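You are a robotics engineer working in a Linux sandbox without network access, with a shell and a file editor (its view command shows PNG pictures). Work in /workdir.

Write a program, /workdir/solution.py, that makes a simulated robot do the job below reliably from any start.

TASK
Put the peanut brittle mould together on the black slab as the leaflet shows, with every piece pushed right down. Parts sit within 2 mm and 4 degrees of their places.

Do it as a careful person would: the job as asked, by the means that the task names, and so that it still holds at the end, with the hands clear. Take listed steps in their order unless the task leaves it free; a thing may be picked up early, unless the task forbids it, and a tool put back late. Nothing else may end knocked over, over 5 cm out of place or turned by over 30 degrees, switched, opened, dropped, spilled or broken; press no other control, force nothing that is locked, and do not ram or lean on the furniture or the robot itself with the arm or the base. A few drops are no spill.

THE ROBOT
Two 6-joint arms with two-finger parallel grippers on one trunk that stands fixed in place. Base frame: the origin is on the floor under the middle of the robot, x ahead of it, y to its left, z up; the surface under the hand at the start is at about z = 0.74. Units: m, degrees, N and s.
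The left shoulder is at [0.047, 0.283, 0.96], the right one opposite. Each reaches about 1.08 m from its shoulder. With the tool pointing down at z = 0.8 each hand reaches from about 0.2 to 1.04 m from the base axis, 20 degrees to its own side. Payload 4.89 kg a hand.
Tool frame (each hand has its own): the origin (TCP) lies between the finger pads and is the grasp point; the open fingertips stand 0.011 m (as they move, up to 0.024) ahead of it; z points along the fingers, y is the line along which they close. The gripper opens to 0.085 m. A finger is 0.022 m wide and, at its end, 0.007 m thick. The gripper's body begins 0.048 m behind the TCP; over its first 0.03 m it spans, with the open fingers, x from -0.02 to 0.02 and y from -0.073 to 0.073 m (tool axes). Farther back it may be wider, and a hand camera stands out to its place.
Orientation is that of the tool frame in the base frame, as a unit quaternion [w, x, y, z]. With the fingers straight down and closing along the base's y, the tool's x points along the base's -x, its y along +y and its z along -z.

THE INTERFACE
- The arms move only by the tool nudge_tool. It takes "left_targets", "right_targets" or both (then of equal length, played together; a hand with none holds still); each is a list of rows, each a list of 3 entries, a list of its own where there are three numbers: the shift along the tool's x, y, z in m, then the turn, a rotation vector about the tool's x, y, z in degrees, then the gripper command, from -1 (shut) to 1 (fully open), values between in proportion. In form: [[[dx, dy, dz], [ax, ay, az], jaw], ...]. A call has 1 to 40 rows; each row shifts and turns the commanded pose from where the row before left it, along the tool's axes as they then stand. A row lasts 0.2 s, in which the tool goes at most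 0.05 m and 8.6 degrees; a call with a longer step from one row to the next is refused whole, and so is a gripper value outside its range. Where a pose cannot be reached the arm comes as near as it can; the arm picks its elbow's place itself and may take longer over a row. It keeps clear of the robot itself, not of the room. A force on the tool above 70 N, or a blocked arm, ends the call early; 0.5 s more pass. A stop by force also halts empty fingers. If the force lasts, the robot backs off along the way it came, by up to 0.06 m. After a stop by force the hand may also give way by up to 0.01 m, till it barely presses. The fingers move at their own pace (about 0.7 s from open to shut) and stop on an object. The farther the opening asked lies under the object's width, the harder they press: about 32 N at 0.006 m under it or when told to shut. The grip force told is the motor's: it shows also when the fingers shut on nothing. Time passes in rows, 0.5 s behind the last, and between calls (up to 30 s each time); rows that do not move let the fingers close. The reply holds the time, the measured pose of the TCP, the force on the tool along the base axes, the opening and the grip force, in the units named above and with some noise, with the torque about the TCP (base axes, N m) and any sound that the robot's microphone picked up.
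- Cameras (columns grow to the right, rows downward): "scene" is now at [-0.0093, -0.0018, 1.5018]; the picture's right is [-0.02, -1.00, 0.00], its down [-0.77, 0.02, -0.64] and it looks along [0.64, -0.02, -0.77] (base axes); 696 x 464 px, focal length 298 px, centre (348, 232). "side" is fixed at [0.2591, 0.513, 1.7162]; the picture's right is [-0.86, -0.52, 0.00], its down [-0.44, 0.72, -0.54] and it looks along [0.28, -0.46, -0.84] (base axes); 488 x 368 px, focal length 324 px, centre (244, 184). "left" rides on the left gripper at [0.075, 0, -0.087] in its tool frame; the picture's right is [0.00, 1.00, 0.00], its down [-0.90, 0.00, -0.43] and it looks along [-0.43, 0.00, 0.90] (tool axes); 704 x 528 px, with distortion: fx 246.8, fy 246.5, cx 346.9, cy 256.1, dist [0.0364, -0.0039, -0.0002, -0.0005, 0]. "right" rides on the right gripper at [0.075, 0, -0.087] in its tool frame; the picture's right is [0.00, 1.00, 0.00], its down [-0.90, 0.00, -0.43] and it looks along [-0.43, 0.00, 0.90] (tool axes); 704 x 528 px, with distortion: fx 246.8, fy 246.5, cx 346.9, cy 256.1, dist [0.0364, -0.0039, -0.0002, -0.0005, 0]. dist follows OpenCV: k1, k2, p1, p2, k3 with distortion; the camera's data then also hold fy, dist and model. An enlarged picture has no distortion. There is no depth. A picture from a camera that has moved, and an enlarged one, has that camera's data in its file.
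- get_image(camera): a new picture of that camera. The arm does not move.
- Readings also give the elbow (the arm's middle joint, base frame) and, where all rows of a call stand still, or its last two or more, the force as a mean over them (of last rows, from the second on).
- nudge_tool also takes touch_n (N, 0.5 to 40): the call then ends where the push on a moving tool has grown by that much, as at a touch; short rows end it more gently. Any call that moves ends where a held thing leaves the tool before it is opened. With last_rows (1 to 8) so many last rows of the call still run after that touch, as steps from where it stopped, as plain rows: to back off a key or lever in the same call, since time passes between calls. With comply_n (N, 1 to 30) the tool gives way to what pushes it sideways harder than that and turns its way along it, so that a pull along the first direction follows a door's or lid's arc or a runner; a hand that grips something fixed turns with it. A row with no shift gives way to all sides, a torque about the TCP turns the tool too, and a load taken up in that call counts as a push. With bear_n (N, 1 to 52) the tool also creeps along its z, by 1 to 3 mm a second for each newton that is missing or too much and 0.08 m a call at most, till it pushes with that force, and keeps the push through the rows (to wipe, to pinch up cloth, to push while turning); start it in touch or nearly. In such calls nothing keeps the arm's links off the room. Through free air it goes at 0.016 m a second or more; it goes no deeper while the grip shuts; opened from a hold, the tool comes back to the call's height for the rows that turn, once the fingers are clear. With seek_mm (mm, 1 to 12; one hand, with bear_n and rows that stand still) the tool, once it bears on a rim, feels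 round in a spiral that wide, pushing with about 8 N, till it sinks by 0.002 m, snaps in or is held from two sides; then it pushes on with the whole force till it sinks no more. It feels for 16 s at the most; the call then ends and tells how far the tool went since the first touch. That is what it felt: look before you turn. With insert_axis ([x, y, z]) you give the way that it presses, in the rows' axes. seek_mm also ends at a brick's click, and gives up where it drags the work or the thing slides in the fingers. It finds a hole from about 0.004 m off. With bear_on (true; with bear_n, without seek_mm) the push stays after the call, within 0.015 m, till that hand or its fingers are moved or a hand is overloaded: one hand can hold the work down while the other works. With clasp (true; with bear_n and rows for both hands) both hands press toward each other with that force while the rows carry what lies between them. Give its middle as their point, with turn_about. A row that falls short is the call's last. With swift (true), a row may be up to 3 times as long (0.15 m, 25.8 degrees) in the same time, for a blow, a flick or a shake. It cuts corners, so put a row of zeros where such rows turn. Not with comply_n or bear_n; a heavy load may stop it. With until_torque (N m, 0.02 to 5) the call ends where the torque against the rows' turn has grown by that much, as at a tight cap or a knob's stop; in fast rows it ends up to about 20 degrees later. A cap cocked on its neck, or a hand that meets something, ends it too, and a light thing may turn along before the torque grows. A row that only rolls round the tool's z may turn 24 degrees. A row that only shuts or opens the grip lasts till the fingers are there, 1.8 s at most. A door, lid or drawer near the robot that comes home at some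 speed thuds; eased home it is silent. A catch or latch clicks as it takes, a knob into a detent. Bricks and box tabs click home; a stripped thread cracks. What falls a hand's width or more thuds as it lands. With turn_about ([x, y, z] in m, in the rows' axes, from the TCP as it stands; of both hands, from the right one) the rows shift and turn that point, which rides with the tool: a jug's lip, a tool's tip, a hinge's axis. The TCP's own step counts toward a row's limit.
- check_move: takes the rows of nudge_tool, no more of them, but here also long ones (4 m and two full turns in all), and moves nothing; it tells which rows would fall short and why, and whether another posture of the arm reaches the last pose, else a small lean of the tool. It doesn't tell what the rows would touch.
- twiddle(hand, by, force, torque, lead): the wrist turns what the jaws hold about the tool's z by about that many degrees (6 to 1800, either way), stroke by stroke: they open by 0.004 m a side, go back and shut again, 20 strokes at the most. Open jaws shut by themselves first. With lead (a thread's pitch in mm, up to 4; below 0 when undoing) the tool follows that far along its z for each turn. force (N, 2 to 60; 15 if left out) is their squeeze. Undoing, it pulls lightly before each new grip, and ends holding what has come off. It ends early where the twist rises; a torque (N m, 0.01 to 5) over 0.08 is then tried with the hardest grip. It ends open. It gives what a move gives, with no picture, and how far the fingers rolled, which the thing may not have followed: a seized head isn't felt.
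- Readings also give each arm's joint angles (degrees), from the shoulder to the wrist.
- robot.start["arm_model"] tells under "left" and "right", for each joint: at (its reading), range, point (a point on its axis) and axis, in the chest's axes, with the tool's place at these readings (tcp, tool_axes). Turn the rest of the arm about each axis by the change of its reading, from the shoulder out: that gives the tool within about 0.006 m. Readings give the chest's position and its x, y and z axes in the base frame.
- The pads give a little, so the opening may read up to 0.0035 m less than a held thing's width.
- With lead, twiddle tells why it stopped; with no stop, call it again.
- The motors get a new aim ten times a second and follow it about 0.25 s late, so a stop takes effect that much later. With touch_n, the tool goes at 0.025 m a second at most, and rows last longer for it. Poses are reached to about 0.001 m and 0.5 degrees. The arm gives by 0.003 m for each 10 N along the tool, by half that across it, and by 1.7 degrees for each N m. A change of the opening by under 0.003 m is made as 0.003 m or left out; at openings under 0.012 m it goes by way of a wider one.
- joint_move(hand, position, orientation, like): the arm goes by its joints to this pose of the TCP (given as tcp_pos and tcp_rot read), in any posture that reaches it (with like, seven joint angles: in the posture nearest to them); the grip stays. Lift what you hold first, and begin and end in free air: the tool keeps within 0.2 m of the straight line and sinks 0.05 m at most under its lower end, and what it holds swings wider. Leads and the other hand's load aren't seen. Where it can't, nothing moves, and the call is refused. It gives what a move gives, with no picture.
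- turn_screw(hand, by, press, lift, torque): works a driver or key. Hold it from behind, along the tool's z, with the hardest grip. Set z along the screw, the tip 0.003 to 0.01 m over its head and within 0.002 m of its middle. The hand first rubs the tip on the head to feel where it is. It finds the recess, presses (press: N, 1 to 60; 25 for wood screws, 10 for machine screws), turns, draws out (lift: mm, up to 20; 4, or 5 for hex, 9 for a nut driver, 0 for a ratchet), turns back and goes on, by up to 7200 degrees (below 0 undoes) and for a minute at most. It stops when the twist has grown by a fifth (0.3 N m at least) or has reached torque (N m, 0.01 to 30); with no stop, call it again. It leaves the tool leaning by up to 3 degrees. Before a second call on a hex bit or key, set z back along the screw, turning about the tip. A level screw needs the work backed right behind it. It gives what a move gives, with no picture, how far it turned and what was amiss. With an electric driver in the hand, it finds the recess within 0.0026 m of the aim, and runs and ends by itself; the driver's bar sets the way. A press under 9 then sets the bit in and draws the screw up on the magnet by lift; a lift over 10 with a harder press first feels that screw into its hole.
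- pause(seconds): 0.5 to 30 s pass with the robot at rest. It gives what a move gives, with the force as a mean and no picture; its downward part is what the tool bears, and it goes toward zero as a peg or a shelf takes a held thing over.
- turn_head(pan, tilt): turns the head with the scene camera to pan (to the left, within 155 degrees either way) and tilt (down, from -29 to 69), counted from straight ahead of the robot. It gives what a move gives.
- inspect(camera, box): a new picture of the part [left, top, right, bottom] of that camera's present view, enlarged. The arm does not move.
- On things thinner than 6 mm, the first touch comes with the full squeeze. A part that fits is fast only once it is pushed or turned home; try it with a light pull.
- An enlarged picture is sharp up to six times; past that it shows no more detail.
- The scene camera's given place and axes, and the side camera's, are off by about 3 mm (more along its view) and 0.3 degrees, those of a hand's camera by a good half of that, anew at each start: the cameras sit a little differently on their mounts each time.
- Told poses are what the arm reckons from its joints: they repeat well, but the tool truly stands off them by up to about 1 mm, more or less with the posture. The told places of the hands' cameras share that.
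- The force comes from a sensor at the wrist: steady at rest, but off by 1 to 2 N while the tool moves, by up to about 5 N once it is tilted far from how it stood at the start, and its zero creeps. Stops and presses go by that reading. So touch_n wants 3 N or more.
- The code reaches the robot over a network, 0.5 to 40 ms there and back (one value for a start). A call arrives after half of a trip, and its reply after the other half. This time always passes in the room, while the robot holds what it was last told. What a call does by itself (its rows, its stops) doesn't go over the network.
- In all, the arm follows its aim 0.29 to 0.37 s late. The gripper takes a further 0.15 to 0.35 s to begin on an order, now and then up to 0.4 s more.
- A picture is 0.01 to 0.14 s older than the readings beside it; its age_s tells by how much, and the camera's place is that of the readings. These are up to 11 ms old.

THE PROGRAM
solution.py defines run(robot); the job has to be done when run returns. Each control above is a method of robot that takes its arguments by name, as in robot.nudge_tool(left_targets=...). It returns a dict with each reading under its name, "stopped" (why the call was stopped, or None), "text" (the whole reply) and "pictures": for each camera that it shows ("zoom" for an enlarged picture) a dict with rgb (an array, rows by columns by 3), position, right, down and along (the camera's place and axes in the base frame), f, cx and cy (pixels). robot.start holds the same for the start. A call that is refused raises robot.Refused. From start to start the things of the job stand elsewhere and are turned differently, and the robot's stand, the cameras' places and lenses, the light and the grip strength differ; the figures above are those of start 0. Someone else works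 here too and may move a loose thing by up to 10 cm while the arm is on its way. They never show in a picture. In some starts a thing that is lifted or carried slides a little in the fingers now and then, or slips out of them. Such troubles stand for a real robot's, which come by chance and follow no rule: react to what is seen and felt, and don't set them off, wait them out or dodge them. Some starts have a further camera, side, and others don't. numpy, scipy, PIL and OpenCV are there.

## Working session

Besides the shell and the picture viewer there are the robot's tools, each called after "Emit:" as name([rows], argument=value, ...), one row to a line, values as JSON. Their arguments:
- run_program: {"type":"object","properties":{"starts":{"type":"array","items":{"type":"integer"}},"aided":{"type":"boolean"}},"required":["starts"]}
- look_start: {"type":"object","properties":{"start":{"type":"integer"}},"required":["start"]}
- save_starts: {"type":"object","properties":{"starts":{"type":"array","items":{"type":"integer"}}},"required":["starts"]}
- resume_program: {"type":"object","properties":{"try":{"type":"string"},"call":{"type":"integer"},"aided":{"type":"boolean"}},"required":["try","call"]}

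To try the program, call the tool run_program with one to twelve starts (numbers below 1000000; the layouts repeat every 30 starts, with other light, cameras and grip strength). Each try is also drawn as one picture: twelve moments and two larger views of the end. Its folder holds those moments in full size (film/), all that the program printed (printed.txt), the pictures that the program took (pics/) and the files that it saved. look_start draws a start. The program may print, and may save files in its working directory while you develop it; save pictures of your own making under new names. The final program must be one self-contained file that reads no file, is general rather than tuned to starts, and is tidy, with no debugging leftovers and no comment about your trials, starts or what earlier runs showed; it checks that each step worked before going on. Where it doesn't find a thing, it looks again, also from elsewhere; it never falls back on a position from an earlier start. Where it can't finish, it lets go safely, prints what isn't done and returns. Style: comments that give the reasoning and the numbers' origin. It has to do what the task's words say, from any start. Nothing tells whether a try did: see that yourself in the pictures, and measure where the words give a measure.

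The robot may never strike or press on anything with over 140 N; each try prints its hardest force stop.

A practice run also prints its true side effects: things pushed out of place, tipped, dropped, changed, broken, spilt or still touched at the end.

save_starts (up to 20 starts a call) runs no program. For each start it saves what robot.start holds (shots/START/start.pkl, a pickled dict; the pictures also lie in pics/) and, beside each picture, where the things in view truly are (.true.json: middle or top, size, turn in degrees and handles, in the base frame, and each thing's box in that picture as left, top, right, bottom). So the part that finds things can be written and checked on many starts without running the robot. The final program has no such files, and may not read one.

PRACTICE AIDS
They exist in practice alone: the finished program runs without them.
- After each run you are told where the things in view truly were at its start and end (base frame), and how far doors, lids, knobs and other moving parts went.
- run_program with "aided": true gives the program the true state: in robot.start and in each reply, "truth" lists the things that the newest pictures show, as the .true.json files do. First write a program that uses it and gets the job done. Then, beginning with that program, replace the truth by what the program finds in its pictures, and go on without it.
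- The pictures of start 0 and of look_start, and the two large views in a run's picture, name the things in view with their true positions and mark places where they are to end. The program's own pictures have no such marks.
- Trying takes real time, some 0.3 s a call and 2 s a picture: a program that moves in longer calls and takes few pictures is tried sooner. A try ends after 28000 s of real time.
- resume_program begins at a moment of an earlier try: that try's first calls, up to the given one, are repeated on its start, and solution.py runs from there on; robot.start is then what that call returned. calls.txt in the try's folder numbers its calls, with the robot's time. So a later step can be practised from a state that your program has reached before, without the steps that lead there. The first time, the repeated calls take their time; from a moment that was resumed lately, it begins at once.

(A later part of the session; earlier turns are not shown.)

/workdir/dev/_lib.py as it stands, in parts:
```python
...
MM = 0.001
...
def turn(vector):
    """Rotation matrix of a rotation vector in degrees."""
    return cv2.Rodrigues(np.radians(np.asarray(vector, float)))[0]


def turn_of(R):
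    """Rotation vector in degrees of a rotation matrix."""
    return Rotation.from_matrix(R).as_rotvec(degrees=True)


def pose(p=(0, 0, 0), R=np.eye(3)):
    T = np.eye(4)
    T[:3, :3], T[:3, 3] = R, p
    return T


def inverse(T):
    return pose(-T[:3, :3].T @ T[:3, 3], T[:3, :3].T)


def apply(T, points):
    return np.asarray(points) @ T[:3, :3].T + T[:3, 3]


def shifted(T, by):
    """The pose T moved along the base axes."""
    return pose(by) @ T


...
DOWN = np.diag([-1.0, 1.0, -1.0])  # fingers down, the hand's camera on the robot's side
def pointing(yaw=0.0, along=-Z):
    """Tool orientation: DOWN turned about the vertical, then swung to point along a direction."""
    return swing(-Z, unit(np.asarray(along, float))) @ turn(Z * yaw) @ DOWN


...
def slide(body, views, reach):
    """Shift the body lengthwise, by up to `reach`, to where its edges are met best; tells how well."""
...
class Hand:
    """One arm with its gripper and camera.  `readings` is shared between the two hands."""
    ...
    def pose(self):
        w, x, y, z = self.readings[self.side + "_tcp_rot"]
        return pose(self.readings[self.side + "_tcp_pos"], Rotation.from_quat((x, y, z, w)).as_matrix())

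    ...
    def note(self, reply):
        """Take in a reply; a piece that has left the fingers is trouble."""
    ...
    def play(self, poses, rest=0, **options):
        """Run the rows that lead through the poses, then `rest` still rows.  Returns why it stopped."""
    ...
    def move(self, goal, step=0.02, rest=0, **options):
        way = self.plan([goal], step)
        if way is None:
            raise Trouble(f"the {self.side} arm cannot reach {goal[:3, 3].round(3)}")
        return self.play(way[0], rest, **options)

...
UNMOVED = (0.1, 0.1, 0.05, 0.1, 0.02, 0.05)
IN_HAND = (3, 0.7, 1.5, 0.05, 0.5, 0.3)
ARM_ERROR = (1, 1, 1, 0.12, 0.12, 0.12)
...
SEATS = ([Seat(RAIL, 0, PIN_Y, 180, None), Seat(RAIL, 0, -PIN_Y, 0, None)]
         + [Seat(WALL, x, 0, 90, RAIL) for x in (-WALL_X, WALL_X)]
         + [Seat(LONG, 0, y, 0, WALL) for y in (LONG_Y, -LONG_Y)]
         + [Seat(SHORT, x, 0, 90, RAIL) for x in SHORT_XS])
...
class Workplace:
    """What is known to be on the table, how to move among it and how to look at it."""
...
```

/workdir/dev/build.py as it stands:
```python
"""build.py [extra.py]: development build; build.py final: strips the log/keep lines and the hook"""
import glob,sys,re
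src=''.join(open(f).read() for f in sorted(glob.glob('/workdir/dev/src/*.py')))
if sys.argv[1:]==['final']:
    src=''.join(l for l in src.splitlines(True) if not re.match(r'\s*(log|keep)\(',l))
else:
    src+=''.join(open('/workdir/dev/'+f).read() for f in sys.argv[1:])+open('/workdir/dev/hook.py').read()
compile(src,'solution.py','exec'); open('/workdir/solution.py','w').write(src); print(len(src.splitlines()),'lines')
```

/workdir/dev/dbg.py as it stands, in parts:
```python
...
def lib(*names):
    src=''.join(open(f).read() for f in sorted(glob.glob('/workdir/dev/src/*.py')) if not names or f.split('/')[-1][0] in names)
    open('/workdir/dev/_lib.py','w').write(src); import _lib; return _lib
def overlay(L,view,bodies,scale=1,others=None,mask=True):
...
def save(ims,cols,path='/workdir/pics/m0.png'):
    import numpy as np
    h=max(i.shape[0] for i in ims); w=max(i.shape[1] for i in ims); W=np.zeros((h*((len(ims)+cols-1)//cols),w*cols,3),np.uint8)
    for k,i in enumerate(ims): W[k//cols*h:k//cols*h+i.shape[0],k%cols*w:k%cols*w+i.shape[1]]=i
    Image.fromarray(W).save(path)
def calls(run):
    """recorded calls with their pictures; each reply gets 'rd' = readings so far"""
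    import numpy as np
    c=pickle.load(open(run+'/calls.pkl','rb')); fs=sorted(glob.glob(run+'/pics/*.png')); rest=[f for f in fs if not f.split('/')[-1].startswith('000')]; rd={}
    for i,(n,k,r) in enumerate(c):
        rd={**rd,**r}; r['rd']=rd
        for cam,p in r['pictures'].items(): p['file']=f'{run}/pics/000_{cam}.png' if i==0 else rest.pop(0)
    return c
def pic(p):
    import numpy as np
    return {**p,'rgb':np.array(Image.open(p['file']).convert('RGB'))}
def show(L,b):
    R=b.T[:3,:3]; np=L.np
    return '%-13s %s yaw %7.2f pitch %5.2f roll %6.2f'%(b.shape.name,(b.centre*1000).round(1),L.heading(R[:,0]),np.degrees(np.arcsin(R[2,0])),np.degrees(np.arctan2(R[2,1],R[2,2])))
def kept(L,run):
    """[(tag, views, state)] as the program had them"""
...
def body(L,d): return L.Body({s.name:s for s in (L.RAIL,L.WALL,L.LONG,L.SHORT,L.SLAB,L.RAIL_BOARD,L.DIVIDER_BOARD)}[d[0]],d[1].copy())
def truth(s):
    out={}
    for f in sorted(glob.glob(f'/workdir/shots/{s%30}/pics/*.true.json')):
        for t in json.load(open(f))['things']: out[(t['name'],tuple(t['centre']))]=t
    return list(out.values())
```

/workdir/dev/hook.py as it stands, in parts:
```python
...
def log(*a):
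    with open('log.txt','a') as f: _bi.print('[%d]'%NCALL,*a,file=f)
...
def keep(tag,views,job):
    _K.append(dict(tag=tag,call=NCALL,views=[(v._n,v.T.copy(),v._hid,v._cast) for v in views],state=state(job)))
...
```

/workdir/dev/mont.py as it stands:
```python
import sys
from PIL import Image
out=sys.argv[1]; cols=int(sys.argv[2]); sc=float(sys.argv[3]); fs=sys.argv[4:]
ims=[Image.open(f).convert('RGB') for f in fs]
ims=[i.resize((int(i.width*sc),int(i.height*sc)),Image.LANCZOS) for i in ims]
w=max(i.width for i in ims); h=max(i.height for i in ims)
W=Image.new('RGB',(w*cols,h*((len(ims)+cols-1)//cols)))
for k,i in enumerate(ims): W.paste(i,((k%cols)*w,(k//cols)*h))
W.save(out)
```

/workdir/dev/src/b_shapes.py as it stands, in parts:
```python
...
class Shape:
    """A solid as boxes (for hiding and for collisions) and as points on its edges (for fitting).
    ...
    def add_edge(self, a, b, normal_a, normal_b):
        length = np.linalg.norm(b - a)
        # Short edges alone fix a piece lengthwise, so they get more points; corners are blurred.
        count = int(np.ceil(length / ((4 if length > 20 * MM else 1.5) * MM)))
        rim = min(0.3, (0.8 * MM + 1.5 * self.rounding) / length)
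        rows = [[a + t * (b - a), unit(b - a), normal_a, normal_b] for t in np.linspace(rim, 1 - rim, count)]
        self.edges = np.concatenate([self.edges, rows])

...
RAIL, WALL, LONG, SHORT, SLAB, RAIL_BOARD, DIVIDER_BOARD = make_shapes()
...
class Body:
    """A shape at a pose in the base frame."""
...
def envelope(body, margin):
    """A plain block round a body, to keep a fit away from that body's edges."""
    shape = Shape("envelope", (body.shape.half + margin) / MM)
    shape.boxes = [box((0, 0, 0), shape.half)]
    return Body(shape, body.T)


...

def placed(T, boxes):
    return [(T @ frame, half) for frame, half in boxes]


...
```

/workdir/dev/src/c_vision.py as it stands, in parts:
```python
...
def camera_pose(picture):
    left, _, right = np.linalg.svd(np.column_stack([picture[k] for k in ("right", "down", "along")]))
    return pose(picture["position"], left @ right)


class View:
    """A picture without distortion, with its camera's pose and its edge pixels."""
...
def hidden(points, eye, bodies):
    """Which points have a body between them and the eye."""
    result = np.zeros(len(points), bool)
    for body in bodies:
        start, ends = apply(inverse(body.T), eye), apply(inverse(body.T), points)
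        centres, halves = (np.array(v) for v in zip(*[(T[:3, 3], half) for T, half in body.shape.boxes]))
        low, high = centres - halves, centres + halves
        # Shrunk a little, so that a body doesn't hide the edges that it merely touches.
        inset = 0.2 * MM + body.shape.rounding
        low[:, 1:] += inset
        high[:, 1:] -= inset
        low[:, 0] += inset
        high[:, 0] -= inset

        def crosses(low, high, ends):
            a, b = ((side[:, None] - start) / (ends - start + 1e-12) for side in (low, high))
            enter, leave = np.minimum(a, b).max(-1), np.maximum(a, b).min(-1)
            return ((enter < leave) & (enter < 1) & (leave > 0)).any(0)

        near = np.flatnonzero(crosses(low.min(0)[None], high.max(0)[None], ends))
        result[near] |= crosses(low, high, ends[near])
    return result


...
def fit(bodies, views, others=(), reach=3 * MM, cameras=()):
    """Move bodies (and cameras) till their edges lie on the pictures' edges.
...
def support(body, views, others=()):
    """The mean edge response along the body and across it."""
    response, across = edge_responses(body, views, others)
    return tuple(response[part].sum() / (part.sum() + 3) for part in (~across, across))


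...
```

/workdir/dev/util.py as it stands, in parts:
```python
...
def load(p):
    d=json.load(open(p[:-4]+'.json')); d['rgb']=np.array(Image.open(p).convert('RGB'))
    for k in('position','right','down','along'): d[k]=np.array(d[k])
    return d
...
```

```bash
cd /workdir/dev; python3 - <<'E'
import re
p='src/b_shapes.py'; s=open(p).read()
s=s.replace('''def placed(T, boxes):''','''def make_pads():
    """The sharp edges of the fully open pads that the hand's camera sees, in the tool frame."""
    pads = Shape("pads", (11, 50, 26))
    for side in (-1, 1):
        for ends in (((-11, 42.8, -24), (-11, 42.8, 5)), ((11, 43.9, -24), (11, 43.9, 4)),
                     ((11, 49.35, -24), (11, 49.35, -3)), ((-5, 42.8, 11.3), (5, 42.8, 11.3)),
                     ((-10, 42.8, -26), (10, 42.8, -26))):
            pads.add_edge(*(np.array(ends) * (MM, side * MM, MM)), -side * Y, -side * Y)
    return pads


PADS = make_pads()


def placed(T, boxes):''')
open(p,'w').write(s)
p='src/c_vision.py'; s=open(p).read()
s=s.replace('''    for body in bodies:
        start, ends = apply(inverse(body.T), eye)''','''    for body in (body for body in bodies if body.shape.boxes):
        start, ends = apply(inverse(body.T), eye)''')
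open(p,'w').write(s)
E
cat > t8.py <<'E'
from dbg import *; L=lib(); from _lib import *
run='/workdir/runs/009_start12'; c=calls(run); K=kept(L,run); st=c[0][2]; corr={}
for side in ('left','right'):
    st2=dict(st); st2['pictures']={k:pic(v) for k,v in st['pictures'].items()}
    h=Hand(None,side,st2); p=dict(st2['pictures'][side]); K1=np.array([[p['f'],0,p['cx']-.5],[0,p['fy'],p['cy']-.5],[0,0,1]])
    K2=np.array([[p['f']*1.5,0,300],[0,p['f']*1.5,10],[0,0,1]])
    p['rgb']=cv2.remap(p['rgb'],*cv2.initUndistortRectifyMap(K1,np.array(p['dist']),None,K2,(600,280),cv2.CV_32FC1),cv2.INTER_CUBIC); p.update(f=K2[0,0],cx=300.5,cy=10.5)
    v=View(p); b=Body(PADS,h.pose)
    corr[side]=fit([(b,(1e-3,)*6)],[v],reach=6*MM,cameras=[([v],(2,2,3,.05,.05,.15))])[0]
    old=K[0][2]['hands'][side]['correction']
    print(side,(corr[side][:3,3]/MM).round(2),turn_of(corr[side][:3,:3]).round(2),np.round(support(b,[v]),2),'old',(old[:3,3]/MM).round(2),turn_of(old[:3,:3]).round(2))
def redo(k,side):
    vs=k[1]()
    for v in vs: v.T=camera_pose(next(iter(c[k[3]][2]['pictures'].values())))@corr[side]
    return vs
ks=pickle.load(open(run+'/keep.pkl','rb'))
vs=K[0][1]()
for i,(v,(n,*_)) in enumerate(zip(vs,ks[0]['views'])):
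    v.T=camera_pose(next(iter(c[n][2]['pictures'].values())))@corr['left' if i<3 else 'right']
    b=body(L,K[0][2]['slab']); fit([(b,(3,3,3,.01,.01,1))],[v],reach=5*MM); print(show(L,b),np.round(support(b,[v]),2))
slab=body(L,K[0][2]['slab']); fit([(slab,(3,3,.3,.001,.001,1))],vs,reach=5*MM,cameras=[([v],ARM_ERROR) for v in vs]); print('all',show(L,slab))
ims=[]
for k in K:
    if k[0]=='line_up' and k[3]<95:
        s=k[2]; side=[n for n,h in s['hands'].items() if h['held']][0]; h=s['hands'][side]; v=redo(k,side)[0]
        piece=body(L,h['held']); seated={SEATS[i]:body(L,d) for i,d in s['seated'].items()}
        for b in seated.values(): b.T=slab.T@inverse(s['slab'][1])@b.T
        mould=list(seated.values()) if piece.shape is not RAIL else [slab]; others=[slab,*seated.values(),envelope(piece,2*MM)]
        told=v.T; fit([(b,UNMOVED) for b in mould],[v],others,3*MM,[([v],ARM_ERROR)]); to_told=told@inverse(v.T)
        piece.T=before=inverse(to_told)@h['pose']@h['grip']; slide(piece,[v],9*MM); fit([(piece,IN_HAND)],[v],reach=2*MM)
        print(k[3],'arm',((apply(to_told,piece.centre)-piece.centre)/MM).round(2),turn_of(to_told[:3,:3]).round(2),'in hand',(apply(inverse(before),piece.centre)/MM).round(2),turn_of((inverse(before)@piece.T)[:3,:3]).round(2), 'grip',((inverse(h['pose'])@to_told@piece.T)[:3,3]/MM).round(2))
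        grip=inverse(h['pose'])@to_told@piece.T; seat=SEATS[len(seated)]; down=to_told@slab.T@seat.T@inverse(grip)
        for n in range(k[3]+1,k[3]+9):
            if c[n][0]=='nudge_tool' and c[n][2]['stopped']:
                hh=Hand(None,side,{**c[n][2]['rd'],'pictures':st2['pictures']}); e=inverse(down)@hh.pose; print('    ',n,(e[:3,3]/MM).round(2),turn_of(e[:3,:3]).round(2))
        ims.append(overlay(L,v,[piece]+mould,1,others=[slab,*seated.values(),piece]))
save(ims,2)
E
python3 t8.py
```

```text
left [-0.63  0.08  0.81] [ 0.   -0.   -0.02] [0.78 0.84] old [-3.3  -2.43 -1.38] [-0.42  0.11  0.43]
right [-0.62 -1.09 -1.95] [ 0. -0. -0.] [0.86 0.89] old [ 0.21  0.4  -2.92] [ 0.11 -0.24  0.19]
slab          [640.3 131.9 746.4] yaw  -85.32 pitch -0.00 roll   0.00 [0.8  0.66]
slab          [639.3 133.  747.6] yaw  -85.31 pitch -0.00 roll  -0.00 [0.88 0.76]
slab          [639.7 132.  747.4] yaw  -85.33 pitch -0.00 roll  -0.00 [0.86 0.84]
slab          [638.2 132.2 747.5] yaw  -85.43 pitch -0.00 roll  -0.00 [0.79 0.8 ]
slab          [638.3 132.9 747.9] yaw  -85.39 pitch  0.00 roll  -0.00 [0.82 0.76]
slab          [639.2 131.1 746.8] yaw  -85.39 pitch -0.00 roll  -0.00 [0.77 0.63]
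all slab          [639.5 131.5 748.5] yaw  -85.37 pitch  0.00 roll  -0.00
42 arm [-0.54 -0.07 -0.09] [-0.01  0.02  0.06] in hand [ 1.06 -0.28 -0.13] [-0.   -0.11  0.11] grip [-1.15 -0.28 18.48]
     48 [ -0.74  -0.27 -16.66] [ 0.26 -0.14  0.3 ]
     49 [-0.15 -0.83 -1.46] [ 0.19 -0.55  0.14]
67 arm [ 0.49  0.04 -0.08] [ 0.   -0.02  0.01] in hand [-1.59  0.34 -0.84] [-0.    0.12  0.12] grip [-0.73 -0.34 20.39]
     69 [ -2.22   0.03 -18.44] [-0.03  0.21  0.24]
     70 [-0.76  0.15 -0.54] [ 0.18 -1.08  0.08]
     74 [ -0.7   -0.15 -18.44] [ 0.18 -1.08  0.08]
89 arm [-0.8   1.07  0.28] [ 0.04  0.03 -0.03] in hand [-0.46  0.01  0.55] [-0.   -0.13 -0.04] grip [4.70e-01 1.00e-02 2.38e+01]
     94 [-1.650e+00 -1.000e-02 -2.847e+01] [-0.08 -0.03  0.53]
     95 [  2.    -0.83 -14.76] [-0.21  0.42 -0.27]
```

View /workdir/pics/m0.png

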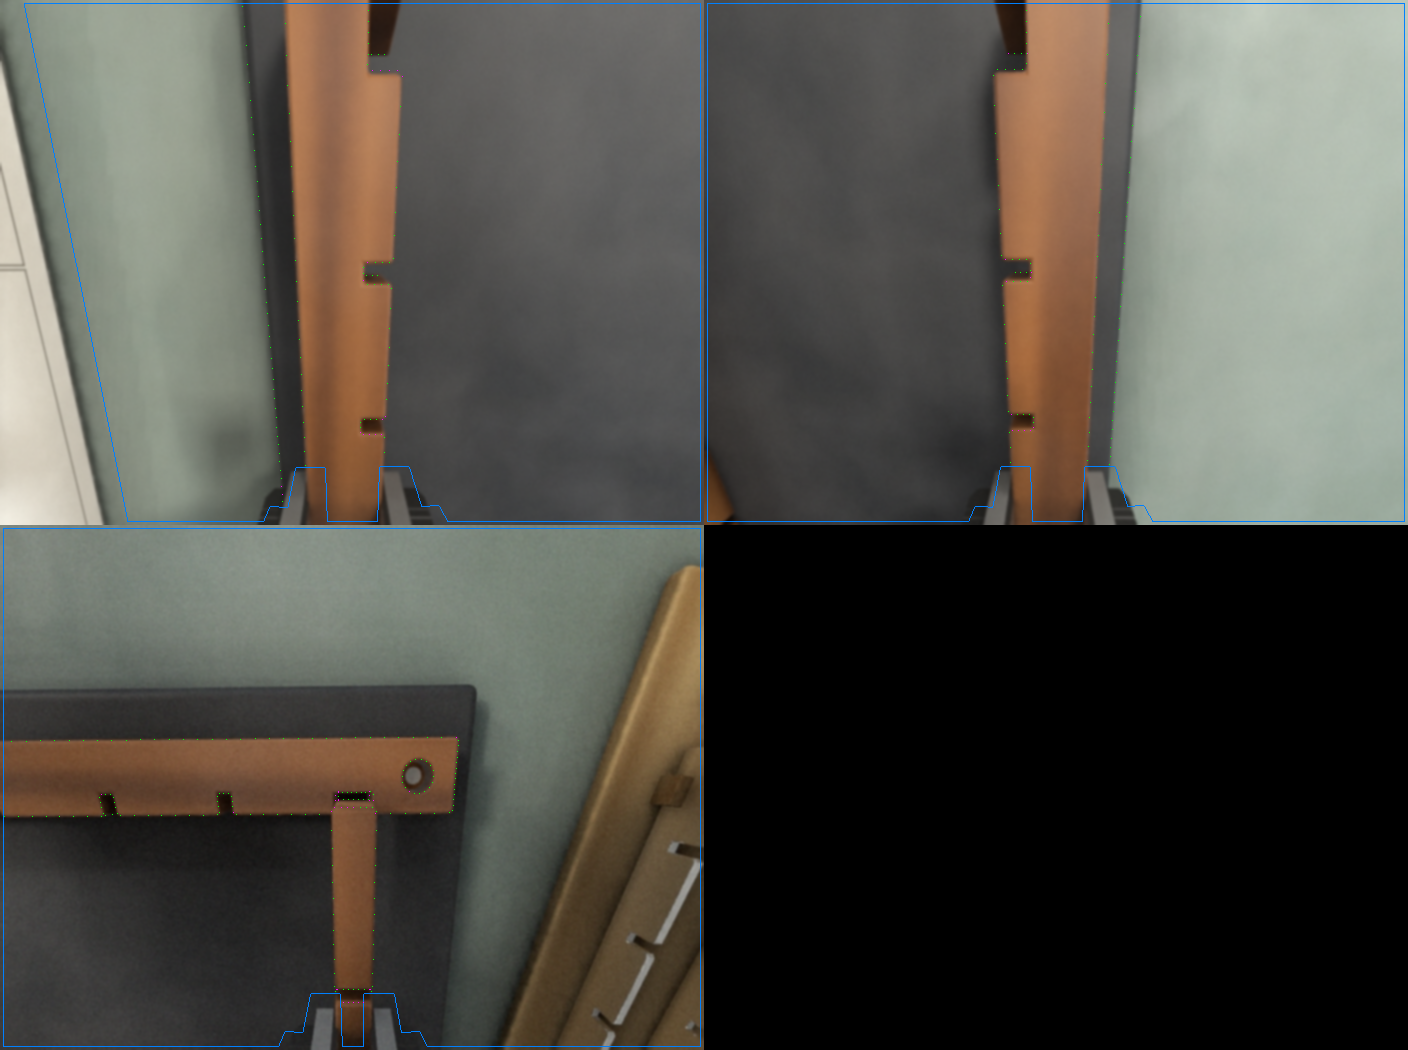

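```bash
cd /workdir/dev; cat >> t8.py <<'E'
a=overlay(L,v,[piece]+mould,6,others=[slab,*seated.values(),piece])[1450:1950,1850:2400]
b=cv2.resize(v.rgb.clip(0,255).astype(np.uint8),None,fx=6,fy=6,interpolation=cv2.INTER_CUBIC)[1450:1950,1850:2400]
save([cv2.dilate(a,np.ones((2,2))),(255*(b/160.).clip(0,1)**.8).astype(np.uint8)],2)
E
python3 t8.py >/dev/null; ls ../start0/pics; cat ../start0/pics/000_scene.true.json 2>/dev/null | head -c 1500; python3 -c "
from dbg import *
for t in truth(12): print({k:v for k,v in t.items() if k!='box'})"
```

```text
000_left.json
000_left.png
000_right.json
000_right.png
000_scene.json
000_scene.png
000_side.json
000_side.png
{'name': 'stone slab', 'centre': [0.639, 0.132, 0.759], 'size': [0.3, 0.2, 0.038], 'yaw': -85.0, 'tilt': 0, 'foot_top_z': [0.74, 0.778]}
{'name': 'grooved rail', 'centre': [0.651, 0.584, 0.76], 'size': [0.276, 0.022, 0.028], 'yaw': 45.0, 'tilt': 3, 'foot_top_z': [0.74, 0.781]}
{'name': 'grooved rail', 'centre': [0.649, 0.438, 0.764], 'size': [0.276, 0.022, 0.028], 'yaw': 175.0, 'tilt': 0, 'foot_top_z': [0.75, 0.778]}
{'name': 'long divider', 'centre': [0.645, 0.39, 0.764], 'size': [0.242, 0.003, 0.028], 'yaw': -5.0, 'tilt': 0, 'foot_top_z': [0.75, 0.778]}
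{'name': 'long divider', 'centre': [0.642, 0.346, 0.764], 'size': [0.242, 0.003, 0.028], 'yaw': -5.0, 'tilt': 0, 'foot_top_z': [0.75, 0.778]}
{'name': 'end wall', 'centre': [0.529, -0.266, 0.754], 'size': [0.137, 0.01, 0.028], 'yaw': 90.0, 'tilt': 0, 'foot_top_z': [0.74, 0.768]}
{'name': 'end wall', 'centre': [0.62, -0.382, 0.76], 'size': [0.137, 0.01, 0.028], 'yaw': -77.0, 'tilt': 5, 'foot_top_z': [0.74, 0.78]}
{'name': 'short divider', 'centre': [0.625, -0.075, 0.764], 'size': [0.137, 0.003, 0.028], 'yaw': 0.0, 'tilt': 0, 'foot_top_z': [0.75, 0.778]}
{'name': 'short divider', 'centre': [0.625, -0.114, 0.764], 'size': [0.137, 0.003, 0.028], 'yaw': 0.0, 'tilt': 0, 'foot_top_z': [0.75, 0.778]}
{'name': 'short divider', 'centre': [0.625, -0.153, 0.764], 'size': [0.137, 0.003, 0.028], 'yaw': 0.0, 'tilt': 0, 'foot_top_z': [0.75, 0.778]}
{'name': 'short divider', 'centre': [0.625, -0.192, 0.764], 'size': [0.137, 0.003, 0.028], 'yaw': 0.0, 'tilt': 0, 'foot_top_z': [0.75, 0.778]}
{'name': 'short divider', 'centre': [0.625, -0.231, 0.764], 'size': [0.137, 0.003, 0.028], 'yaw': 0.0, 'tilt': 0, 'foot_top_z': [0.75, 0.778]}
{'name': 'rail board', 'centre': [0.648, 0.42, 0.75], 'size': [0.2, 0.3, 0.021], 'yaw': -95.0, 'tilt': 0, 'foot_top_z': [0.74, 0.761]}
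{'name': 'divider board', 'centre': [0.625, -0.195, 0.75], 'size': [0.28, 0.17, 0.021], 'yaw': -90.0, 'tilt': 0, 'foot_top_z': [0.74, 0.761]}
{'name': 'leaflet', 'centre': [0.92, 0.13, 0.873], 'size': [0.42, 0.193, 0.265], 'yaw': -90.0, 'tilt': 0, 'foot_top_z': [0.74, 1.005]}
```

View /workdir/pics/m0.png

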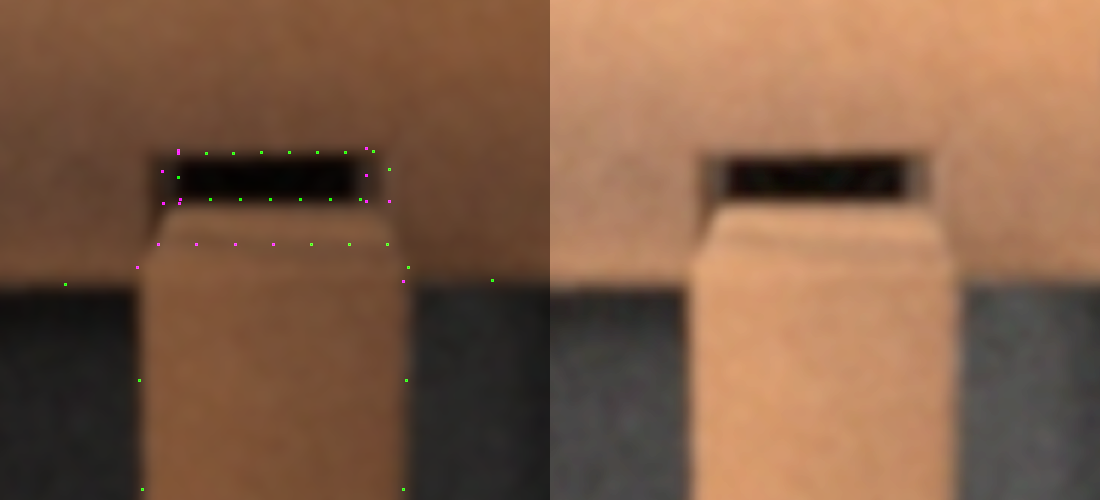

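```bash
cd /workdir/dev; cat >> t8.py <<'E'
P=lambda n:Hand(None,'right',{**c[n][2]['rd'],'pictures':st2['pictures']}).pose
for n in range(90,96): e=inverse(P(88))@P(n); print(n,(e[:3,3]/MM).round(2),turn_of(e[:3,:3]).round(2),np.round(c[n][2]['right_torque'],2))
print(c[95][2]['text'][-700:])
E
python3 t8.py | tail -12; ls ../runs/002_start0/pics ../runs/003_start0/pics ../runs/006_start0/pics ../runs/007_start0/pics| grep -v json | tr '\n' ' '; ls ../runs/009_start12/film
```

```text
right_mean force: [-0.71, 0.41, 7.43]
right_torque: [-0.15, 0.11, 0.04]
right_finger_gap: 0.0099
right_grasp_force: 22.8
right_joint angles: [40.2, 63.8, 0.0, 40.3, 103.7, 89.4, 35.4]
right_elbow: [0.347, -0.1679, 1.148]
right joints allow a turn about the tool's z of: [140.0, -210.0]
the right tool went since the first touch: [-0.0031, -0.0011, -0.0131]
chest position: [0.0, -0.0, 0.96]
chest axes: [[1.0, 0.0, 0.0], [0.0, 1.0, 0.0], [0.0, 0.0, 1.0]]
head pan, tilt: [7.4, 49.7]
stopped in row 3 (right hand): it sank and bears again, or is held from two sides; the commanded pose is now the measured one
../runs/002_start0/pics: 000_left.png 000_right.png 000_scene.png 000_side.png 001_zoom.png 002_zoom.png 003_zoom.png 004_zoom.png 005_zoom.png 006_zoom.png 007_zoom.png 008_zoom.png  ../runs/003_start0/pics: 000_left.png 000_right.png 000_scene.png 000_side.png 003_left.png 004_zoom.png 007_zoom.png 010_zoom.png 011_zoom.png 014_zoom.png 015_zoom.png 019_zoom.png 020_zoom.png 024_right.png 025_zoom.png 029_zoom.png  ../runs/006_start0/pics: 000_left.png 000_right.png 000_scene.png 000_side.png  ../runs/007_start0/pics: 000_left.png 000_right.png 000_scene.png 000_side.png 00_0s.png
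01_13s.png
02_37s.png
03_59s.png
04_75s.png
05_95s.png
06_113s.png
07_137s.png
08_158s.png
09_181s.png
10_237s.png
11_264s.png
```

```bash
cd /workdir/dev; python3 t8.py | grep -E "^9[0-9] \["; python3 mont.py ../pics/m0.png 3 0.75 ../runs/003_start0/pics/0{04,07,10,11,14,15,19,20,25}_zoom.png
```

```text
90 [-0.61  0.06  0.3 ] [ 0.01 -0.34 -0.  ] [-0.12  0.06  0.03]
91 [-1.63  0.38  0.2 ] [ 0.02 -0.46 -0.  ] [-0.04  0.1   0.03]
92 [-0.81  0.14 -0.7 ] [ 0.02 -0.46 -0.  ] [-0.08  0.09  0.03]
93 [-0.83  0.44 -0.1 ] [0. 0. 0.] [-0.16  0.08  0.02]
94 [-1.15  0.7   7.3 ] [-0.    0.11  0.  ] [-0.13  0.13  0.  ]
95 [ 2.52 -0.16 21.  ] [-0.14  0.57 -0.8 ] [-0.15  0.11  0.04]
```

View /workdir/pics/m0.png

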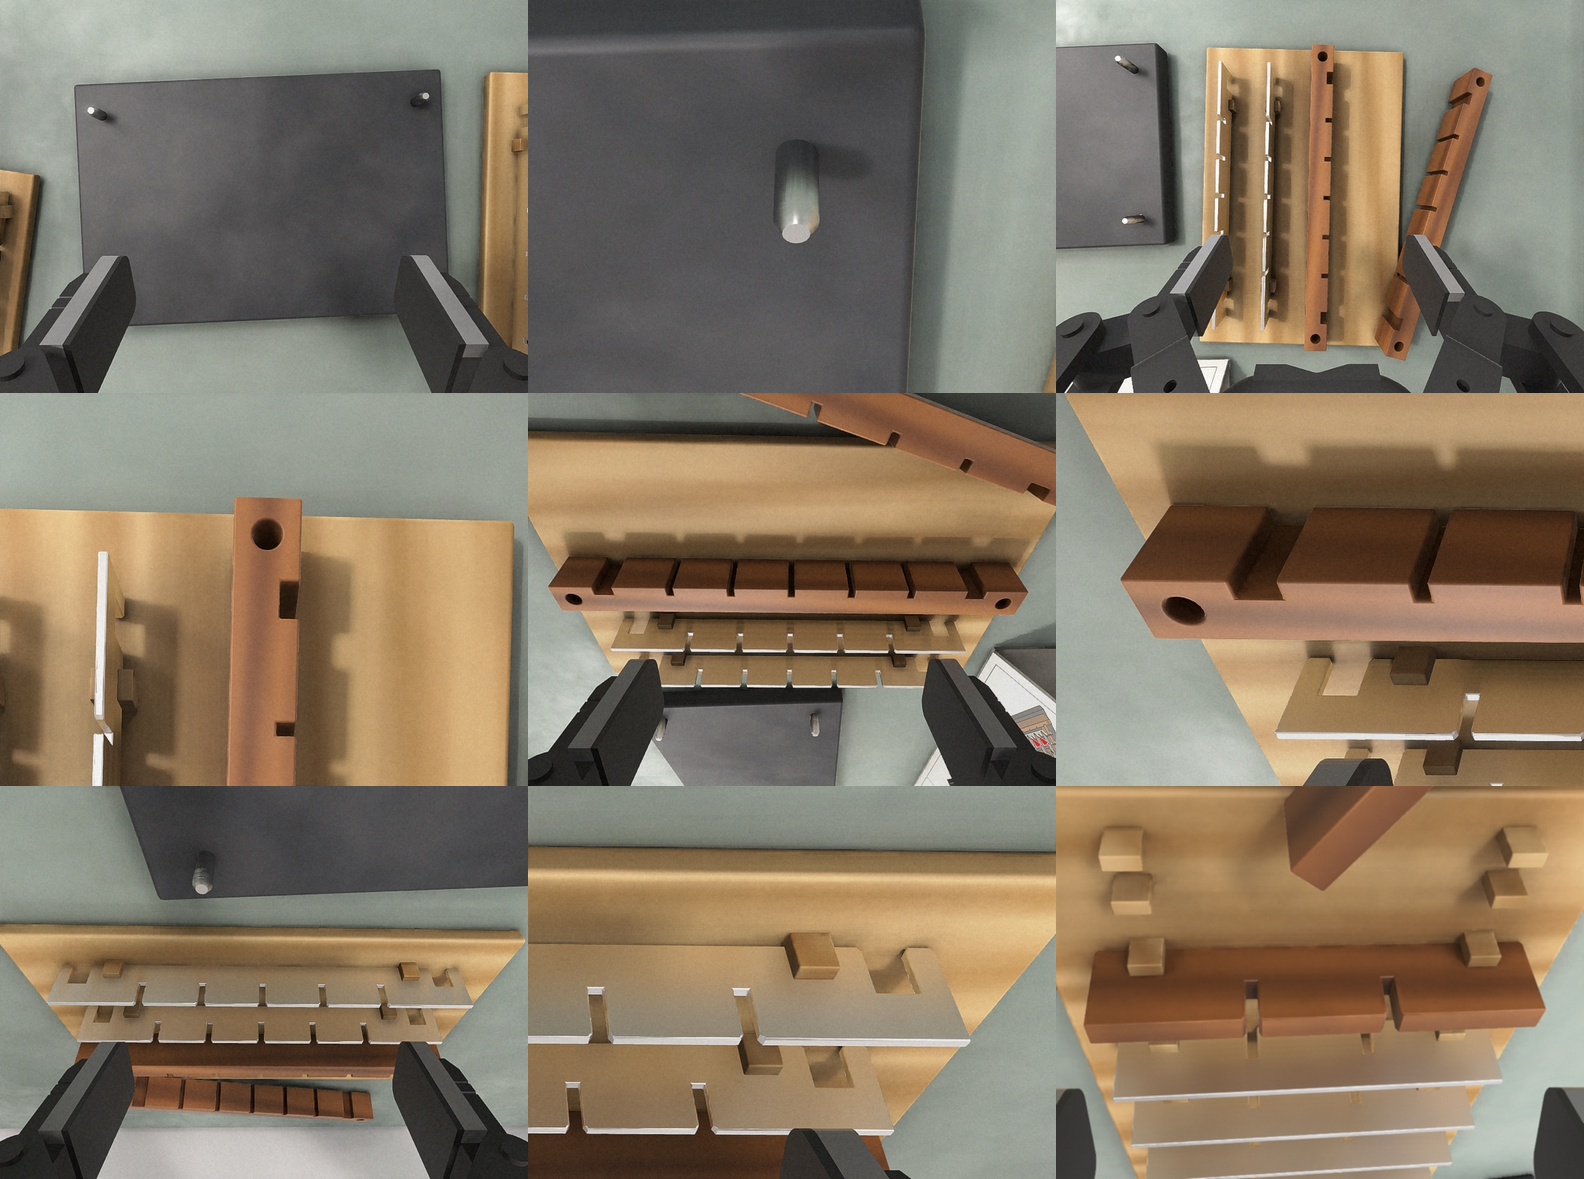

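```bash
cd /workdir/dev; cat > t9.py <<'E'
from dbg import *; L=lib(); from _lib import *
import sys
def Q(q): w,x,y,z=q; return Rotation.from_quat((x,y,z,w)).as_matrix()
for run in sys.argv[1:]:
    c=pickle.load(open(f'/workdir/runs/{run}/calls.pkl','rb')); print(run)
    for i,(n,k,r) in enumerate(c):
        if n=='joint_move':
            s=k['hand']; P=lambda r:(np.array(r[s+'_tcp_pos'])/MM,turn_of(Q(r[s+'_tcp_rot'])@DOWN.T))
            if c[i-1][0]!='joint_move':
                j=i-1
                while s+'_tcp_pos' not in c[j][2]: j-=1
                print('   before',*[a.round(2) for a in P(c[j][2])])
            print(i,'aim',(np.array(k['position'])/MM).round(2),turn_of(Q(k['orientation'])@DOWN.T).round(2),'got',*[a.round(2) for a in P(r)],r['time_s'])
E
python3 t9.py 009_start12 007_start0 | head -70
```

```text
009_start12
   before [711.8 137.9 817.2] [ 0.13 -0.13 94.46]
43 aim [711.29 138.91 817.2 ] [-1.90e-01  4.00e-02  9.43e+01] got [711.4 138.9 817.1] [ 0.13 -0.13 94.46] 93.3
44 aim [711.21 138.92 817.27] [-0.41  0.16 94.19] got [711.6 139.3 817.6] [-0.26  0.26 93.97] 94.2
45 aim [710.99 138.65 816.99] [-3.700e-01  1.000e-02  9.442e+01] got [710.9 138.8 817.2] [-0.39  0.26 94.46] 95.0
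46 aim [711.26 138.72 816.99] [-0.23 -0.15 94.31] got [710.9 138.8 816.7] [-0.26 -0.13 94.46] 95.9
47 aim [711.53 138.8  817.34] [-1.80e-01 -3.00e-02  9.42e+01] got [711.8 138.8 817.5] [-0.26 -0.13 94.46] 96.7
   before [565.4 128.1 818. ] [ 0.    0.13 94.21]
68 aim [566.44 128.45 818.  ] [-1.800e-01 -1.000e-02  9.428e+01] got [566.3 128.4 817.7] [ 0.    0.13 94.21] 140.9
   before [631.  240.1 831.3] [0.11 0.   4.13]
90 aim [632.07 240.54 831.3 ] [ 0.02 -0.32  4.16] got [631.6 240.2 831. ] [ 0.11 -0.34  4.13] 184.4
91 aim [632.4  240.79 831.51] [-0.05 -0.31  4.18] got [632.6 240.6 831.1] [ 0.11 -0.46  4.13] 185.2
92 aim [632.03 240.75 831.65] [-0.12 -0.22  4.2 ] got [631.8 240.3 832. ] [ 0.11 -0.46  4.13] 186.1
93 aim [632.21 240.92 831.16] [-0.18 -0.12  4.22] got [631.8 240.6 831.4] [0.11 0.   4.13] 186.9
   before [630.8 242.2 826.3] [ 0.57 -0.11  3.67]
110 aim [632.24 242.29 826.3 ] [ 0.04 -0.19  4.17] got [630.9 242.7 825.9] [ 0.23 -0.11  4.01] 214.1
111 aim [633.18 242.   826.58] [-0.1  -0.24  4.28] got [631.  242.7 825.9] [0.23 0.   4.13] 215.0
112 aim [634.05 241.72 826.87] [-0.24 -0.37  4.31] got [631.3 242.6 825.8] [0.23 0.23 4.13] 215.8
113 aim [634.71 241.51 827.23] [-0.37 -0.66  4.34] got [631.3 242.8 825.9] [0.   0.23 4.24] 216.7
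114 aim [635.36 241.15 827.52] [-0.35 -0.95  4.29] got [631.8 242.7 826.4] [-0.11 -0.34  4.01] 217.5
   before [630.5 241.4 832.6] [0.34 0.   3.67]
121 aim [631.05 238.84 832.6 ] [-0.06  0.68  4.32] got [630.9 240.6 833.1] [0.57 0.57 3.78] 242.9
122 aim [631.17 237.6  832.26] [-0.51  0.76  4.69] got [630.9 240.3 832.7] [0.23 0.57 4.01] 243.8
123 aim [631.29 236.58 832.21] [-0.71  0.83  4.9 ] got [630.8 239.8 833.5] [0.   0.92 4.13] 244.6
124 aim [631.48 235.9  831.59] [-0.76  0.67  5.04] got [630.7 239.2 832.5] [0.   0.92 4.01] 245.5
125 aim [631.73 235.66 831.66] [-0.8   0.5   5.25] got [630.6 238.7 832.1] [0.   0.34 4.01] 246.3
007_start0
   before [596.4 -19.3 859.5] [-1.17 -0.47 38.79]
39 aim [600. -20. 860.] [ 0.  0. 40.] got [600.1 -20.1 860. ] [-0.23 -0.23 39.99] 50.4
   before [600.4 -20.  853.6] [-0.35 -0.12 39.99]
42 aim [600.3 -20.  860. ] [ 0.   0.  40.2] got [600.3 -19.8 860.2] [-0.23 -0.23 39.99] 53.8
   before [600.3 -19.9 853.5] [-0.35 -0.12 39.99]
45 aim [600.6 -19.7 860. ] [ 0.   0.  40.3] got [600.6 -19.9 860.1] [-0.23 -0.23 39.99] 57.1
   before [600.  -19.9 853.5] [-0.35 -0.12 39.99]
48 aim [600.6 -19.4 860.3] [ 0.   0.  39.8] got [600.5 -19.6 860.4] [-0.23 -0.23 39.99] 60.5
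   before [600.3 -19.4 854.3] [-0.35 -0.12 39.99]
51 aim [600.  -19.7 860. ] [ 0.   0.  40.1] got [600.5 -19.6 860.2] [-0.23 -0.23 39.99] 63.9
```

```bash
cd /workdir/dev; cat > x_fine.py <<'E'

def run(robot):
    j=Workplace(robot); h=j.right; rng=np.random.default_rng(0)
    base=pose((0.64,0.1,0.9),pointing(5)); h.move(base,step=0.04)
    def jm(aim):
        x,y,z,w=Rotation.from_matrix(aim[:3,:3]).as_quat().tolist()
        h.note(robot.joint_move(hand=h.side,position=aim[:3,3].tolist(),orientation=[w,x,y,z],like=h.readings[h.side+"_joint angles"]))
    def miss(goal): e=inverse(goal)@h.pose; return (e[:3,3]/MM).round(2),turn_of(e[:3,:3]).round(2)
    for mode in range(2):
        for k in range(7):
            goal=base@pose(rng.uniform(-1,1,3)*MM,turn(rng.uniform(-.5,.5,3)))
            back=goal@(pose(np.array([-12,6,-15])*MM,turn((2,2,3))) if mode else pose(np.array([-12,0,-15])*MM))
            h.move(back,rest=1); jm(goal); a=miss(goal)
            h.play([shifted(h.pose,-Z*MM*(i+1)) for i in range(6)],touch_n=3)
            log(mode,*a,'|',*miss(goal))
E
python3 build.py x_fine.py
```

```text
1505 lines
```

Emit:
run_program(starts=[0])

```text
start 0: the program ran to its end; ended at 58 s after 43 calls; force stops 0; side effects: none; picture: runs/010_start0/film.png
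truly, at the start (base frame, m): stone slab middle [0.603, 0.045, 0.759], turned -88.0 degrees; grooved rail middle [0.663, 0.458, 0.76], turned -18.0 degrees; grooved rail middle [0.651, 0.349, 0.764], turned 179.0 degrees; long divider middle [0.649, 0.301, 0.764], turned -1.0 degrees; long divider middle [0.648, 0.257, 0.764], turned -1.0 degrees; end wall middle [0.637, -0.372, 0.764], turned -8.0 degrees; end wall middle [0.588, -0.479, 0.759], turned 44.0 degrees; short divider middle [0.664, -0.177, 0.764], turned -8.0 degrees; short divider middle [0.659, -0.216, 0.764], turned -8.0 degrees; short divider middle [0.653, -0.255, 0.764], turned -8.0 degrees; short divider middle [0.648, -0.293, 0.764], turned -8.0 degrees; short divider middle [0.642, -0.332, 0.764], turned -8.0 degrees; divider board middle [0.647, -0.296, 0.75], turned -98.0 degrees; rail board middle [0.65, 0.331, 0.75], turned -91.0 degrees; leaflet middle [0.918, 0.047, 0.873], turned -89.0 degrees
truly, at the end (base frame, m): stone slab middle [0.603, 0.045, 0.759], turned -88.0 degrees; grooved rail middle [0.663, 0.458, 0.76], turned -18.0 degrees; grooved rail middle [0.651, 0.349, 0.764], turned 179.0 degrees; long divider middle [0.649, 0.301, 0.764], turned -1.0 degrees; long divider middle [0.648, 0.257, 0.764], turned -1.0 degrees; end wall middle [0.637, -0.372, 0.764], turned -8.0 degrees; end wall middle [0.588, -0.479, 0.759], turned 44.0 degrees; short divider middle [0.664, -0.177, 0.764], turned -8.0 degrees; short divider middle [0.659, -0.216, 0.764], turned -8.0 degrees; short divider middle [0.653, -0.255, 0.764], turned -8.0 degrees; short divider middle [0.648, -0.293, 0.764], turned -8.0 degrees; short divider middle [0.642, -0.332, 0.764], turned -8.0 degrees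; rail board middle [0.65, 0.331, 0.75], turned -91.0 degrees; leaflet middle [0.918, 0.047, 0.873], turned -89.0 degrees; divider board middle [0.647, -0.296, 0.75], turned -98.0 degrees
```

```bash
cd /workdir; cat runs/010_start0/log.txt
```

```text
[4] 0 [-0.11 -0.32 -0.29] [-0.11  0.12 -0.34] | [ 0.23 -0.05  6.22] [-0.11  0.12 -0.34]
[7] 0 [ 0.51  0.41 -0.39] [ 0.25 -0.17  0.11] | [0.4  0.25 5.71] [ 0.25 -0.17  0.11]
[10] 0 [ 0.07 -0.   -0.06] [-0.15  0.07  0.03] | [-0.27  0.04  5.54] [-0.15  0.07  0.03]
[13] 0 [-0.47 -0.22 -0.46] [-0.08 -0.3  -0.08] | [ 0.2  -0.1   6.04] [-0.08 -0.19 -0.08]
[16] 0 [ 0.51 -0.2   0.11] [ 0.2  -0.04 -0.08] | [ 0.38 -0.07  5.71] [ 0.2  -0.04 -0.08]
[19] 0 [ 0.43  0.19 -0.17] [ 0.01 -0.01  0.26] | [0.14 0.09 6.43] [ 0.01 -0.01  0.26]
[22] 0 [ 0.03  0.33 -0.07] [-0.19 -0.32 -0.21] | [0.31 0.44 6.23] [-0.2  -0.2  -0.21]
[25] 1 [ 0.09 -0.66 -0.48] [-0.04  0.06 -0.17] | [-0.31 -0.25  6.02] [-0.04  0.06 -0.17]
[28] 1 [-0.39 -0.37 -0.48] [0.01 0.07 0.05] | [-0.32 -0.49  5.42] [0.01 0.07 0.05]
[31] 1 [-0.08 -0.34  0.1 ] [0.05 0.28 0.06] | [-0.27 -0.13  5.6 ] [0.05 0.28 0.06]
[34] 1 [-0.07  0.18  0.22] [-0.07 -0.14  0.01] | [-0.16  0.28  5.92] [-0.07 -0.14 -0.1 ]
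[37] 1 [-0.07 -0.04 -0.23] [-0.06 -0.15 -0.01] | [-0.29 -0.1   6.17] [-0.07 -0.03 -0.01]
[40] 1 [-0.26 -0.04 -0.1 ] [-0.04 -0.01 -0.08] | [-0.3   0.35  5.7 ] [-0.04 -0.01  0.03]
[43] 1 [ 0.51  0.1  -0.22] [-0.24  0.19  0.13] | [-0.    0.16  5.78] [-0.12  0.19  0.13]
[43] real 40 cpu 0 sim 58.2
```

```bash
cd /workdir/dev; python3 t9.py 010_start0; python3 - <<'E'
import pickle,numpy as np
c=pickle.load(open('/workdir/runs/010_start0/calls.pkl','rb'))
for n,k,r in c[2:14]: print(n,np.round(np.array(r['right_tcp_pos'])*1000,1),r['right_tcp_rot'],r['right_joint angles'],r['time_s'])
E
```

```text
010_start0
   before [651.8 100.  915.8] [0.57 0.46 4.93]
3 aim [639.77  99.52 900.92] [0.47 0.33 4.59] got [639.9  99.2 901.2] [0.57 0.46 4.93] 6.1
   before [651.5 101.6 915.1] [-0.69  0.11  4.93]
6 aim [639.75 100.44 899.91] [-0.45  0.3   5.5 ] got [639.2 100.8 900.3] [-0.69  0.11  5.39] 9.9
   before [652.1  99.7 914.6] [0.46 0.46 4.93]
9 aim [639.37  99.01 899.54] [0.31 0.38 4.96] got [639.3  99.  899.6] [0.46 0.46 4.93] 13.7
   before [651.9 101.  915.5] [0.   0.   4.93]
12 aim [640.41  99.88 900.94] [0.37 0.19 4.85] got [640.9  99.7 901.4] [ 0.46 -0.11  4.93] 17.6
   before [651.6 101.3 914. ] [-0.69  0.57  4.93]
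15 aim [639.79  99.75 899.01] [-0.49  0.16  4.85] got [639.3  99.5 898.9] [-0.69  0.11  4.93] 21.4
   before [651.9 100.8 915. ] [-0.23  0.11  4.93]
18 aim [639.64  99.75 900.73] [-0.22  0.02  5.19] got [639.2  99.9 900.9] [-0.23  0.    4.93] 25.2
   before [651.7 101.8 914.6] [ 0.34 -0.11  5.39]
21 aim [639.96 100.78 899.13] [0.14 0.08 5.18] got [639.9 101.1 899.2] [ 0.34 -0.23  5.39] 29.1
   before [651.2 106.6 915.6] [-2.75  1.83  1.72]
24 aim [639.84  99.66 900.22] [-0.38 -0.29  4.88] got [639.8  99.  900.7] [-0.34 -0.23  5.04] 33.0
   before [651.9 108.2 914.1] [-1.95  2.18  2.41]
27 aim [640.77 100.74 899.43] [0.24 0.39 5.44] got [641.2 100.4 899.9] [0.23 0.46 5.39] 36.9
   before [651.1 107.4 914.1] [-2.41  1.49  2.64]
30 aim [640.39  99.33 900.1 ] [-0.28 -0.28  5.45] got [640.5  99.  900. ] [-0.34  0.    5.39] 40.8
   before [651.  107.  915.1] [-1.95  1.6   1.72]
33 aim [640.24  99.42 900.82] [-0.07 -0.2   4.83] got [640.3  99.6 900.6] [ 0.   -0.34  4.81] 44.7
   before [652.1 107.7 915. ] [-1.49  2.41  1.37]
36 aim [640.52 100.93 900.27] [0.39 0.15 4.57] got [640.6 100.9 900.5] [0.46 0.   4.59] 48.6
   before [651.4 108.3 914.8] [-2.06  1.83  1.37]
39 aim [640.04 100.92 900.  ] [0.07 0.12 4.5 ] got [640.3 100.9 900.1] [0.11 0.11 4.59] 52.5
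   before [650.5 107.  914.3] [-2.06  1.95  1.6 ]
42 aim [639.11  99.84 899.48] [0.   0.03 4.71] got [638.6  99.9 899.7] [0.23 0.23 4.59] 56.5
nudge_tool [651.8 100.  915.8] [-0.004, -0.043, 0.999, 0.005] [31.3, 44.6, 0.0, 60.8, 105.3, 89.3, 26.4] 5.2
joint_move [639.9  99.2 901.2] [-0.004, -0.043, 0.999, 0.005] [31.7, 43.8, 0.0, 64.5, 108.2, 89.3, 26.8] 6.1
nudge_tool [639.5  99.5 894.7] [-0.004, -0.043, 0.999, 0.005] [31.7, 44.1, 0.0, 65.0, 109.0, 89.3, 26.9] 7.9
nudge_tool [651.5 101.6 915.1] [-0.001, -0.043, 0.999, -0.006] [31.8, 45.1, 0.0, 60.0, 104.7, 90.6, 26.9] 9.1
joint_move [639.2 100.8 900.3] [-0.001, -0.047, 0.999, -0.006] [32.2, 44.2, 0.0, 63.8, 107.7, 90.6, 26.8] 9.9
nudge_tool [639.3 100.6 894.2] [-0.001, -0.047, 0.999, -0.006] [32.2, 44.5, 0.0, 64.2, 108.3, 90.6, 26.8] 11.7
nudge_tool [652.1  99.7 914.6] [-0.004, -0.043, 0.999, 0.004] [31.3, 44.7, 0.0, 60.9, 105.4, 89.3, 26.4] 12.9
joint_move [639.3  99.  899.6] [-0.004, -0.043, 0.999, 0.004] [31.7, 43.9, 0.0, 64.7, 108.4, 89.3, 26.9] 13.7
nudge_tool [639.6  99.1 894. ] [-0.004, -0.043, 0.999, 0.004] [31.7, 44.2, 0.0, 65.0, 109.0, 89.3, 26.8] 15.5
nudge_tool [651.9 101.  915.5] [0.0, -0.043, 0.999, 0.0] [31.6, 44.8, 0.0, 60.6, 105.3, 90.0, 26.7] 16.7
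joint_move [640.9  99.7 901.4] [0.001, -0.043, 0.999, 0.004] [31.8, 43.9, 0.0, 64.5, 108.6, 89.6, 26.9] 17.6
nudge_tool [640.2  99.8 894.9] [0.0, -0.043, 0.999, 0.004] [31.8, 44.1, 0.0, 65.0, 109.4, 89.6, 26.9] 19.3
```

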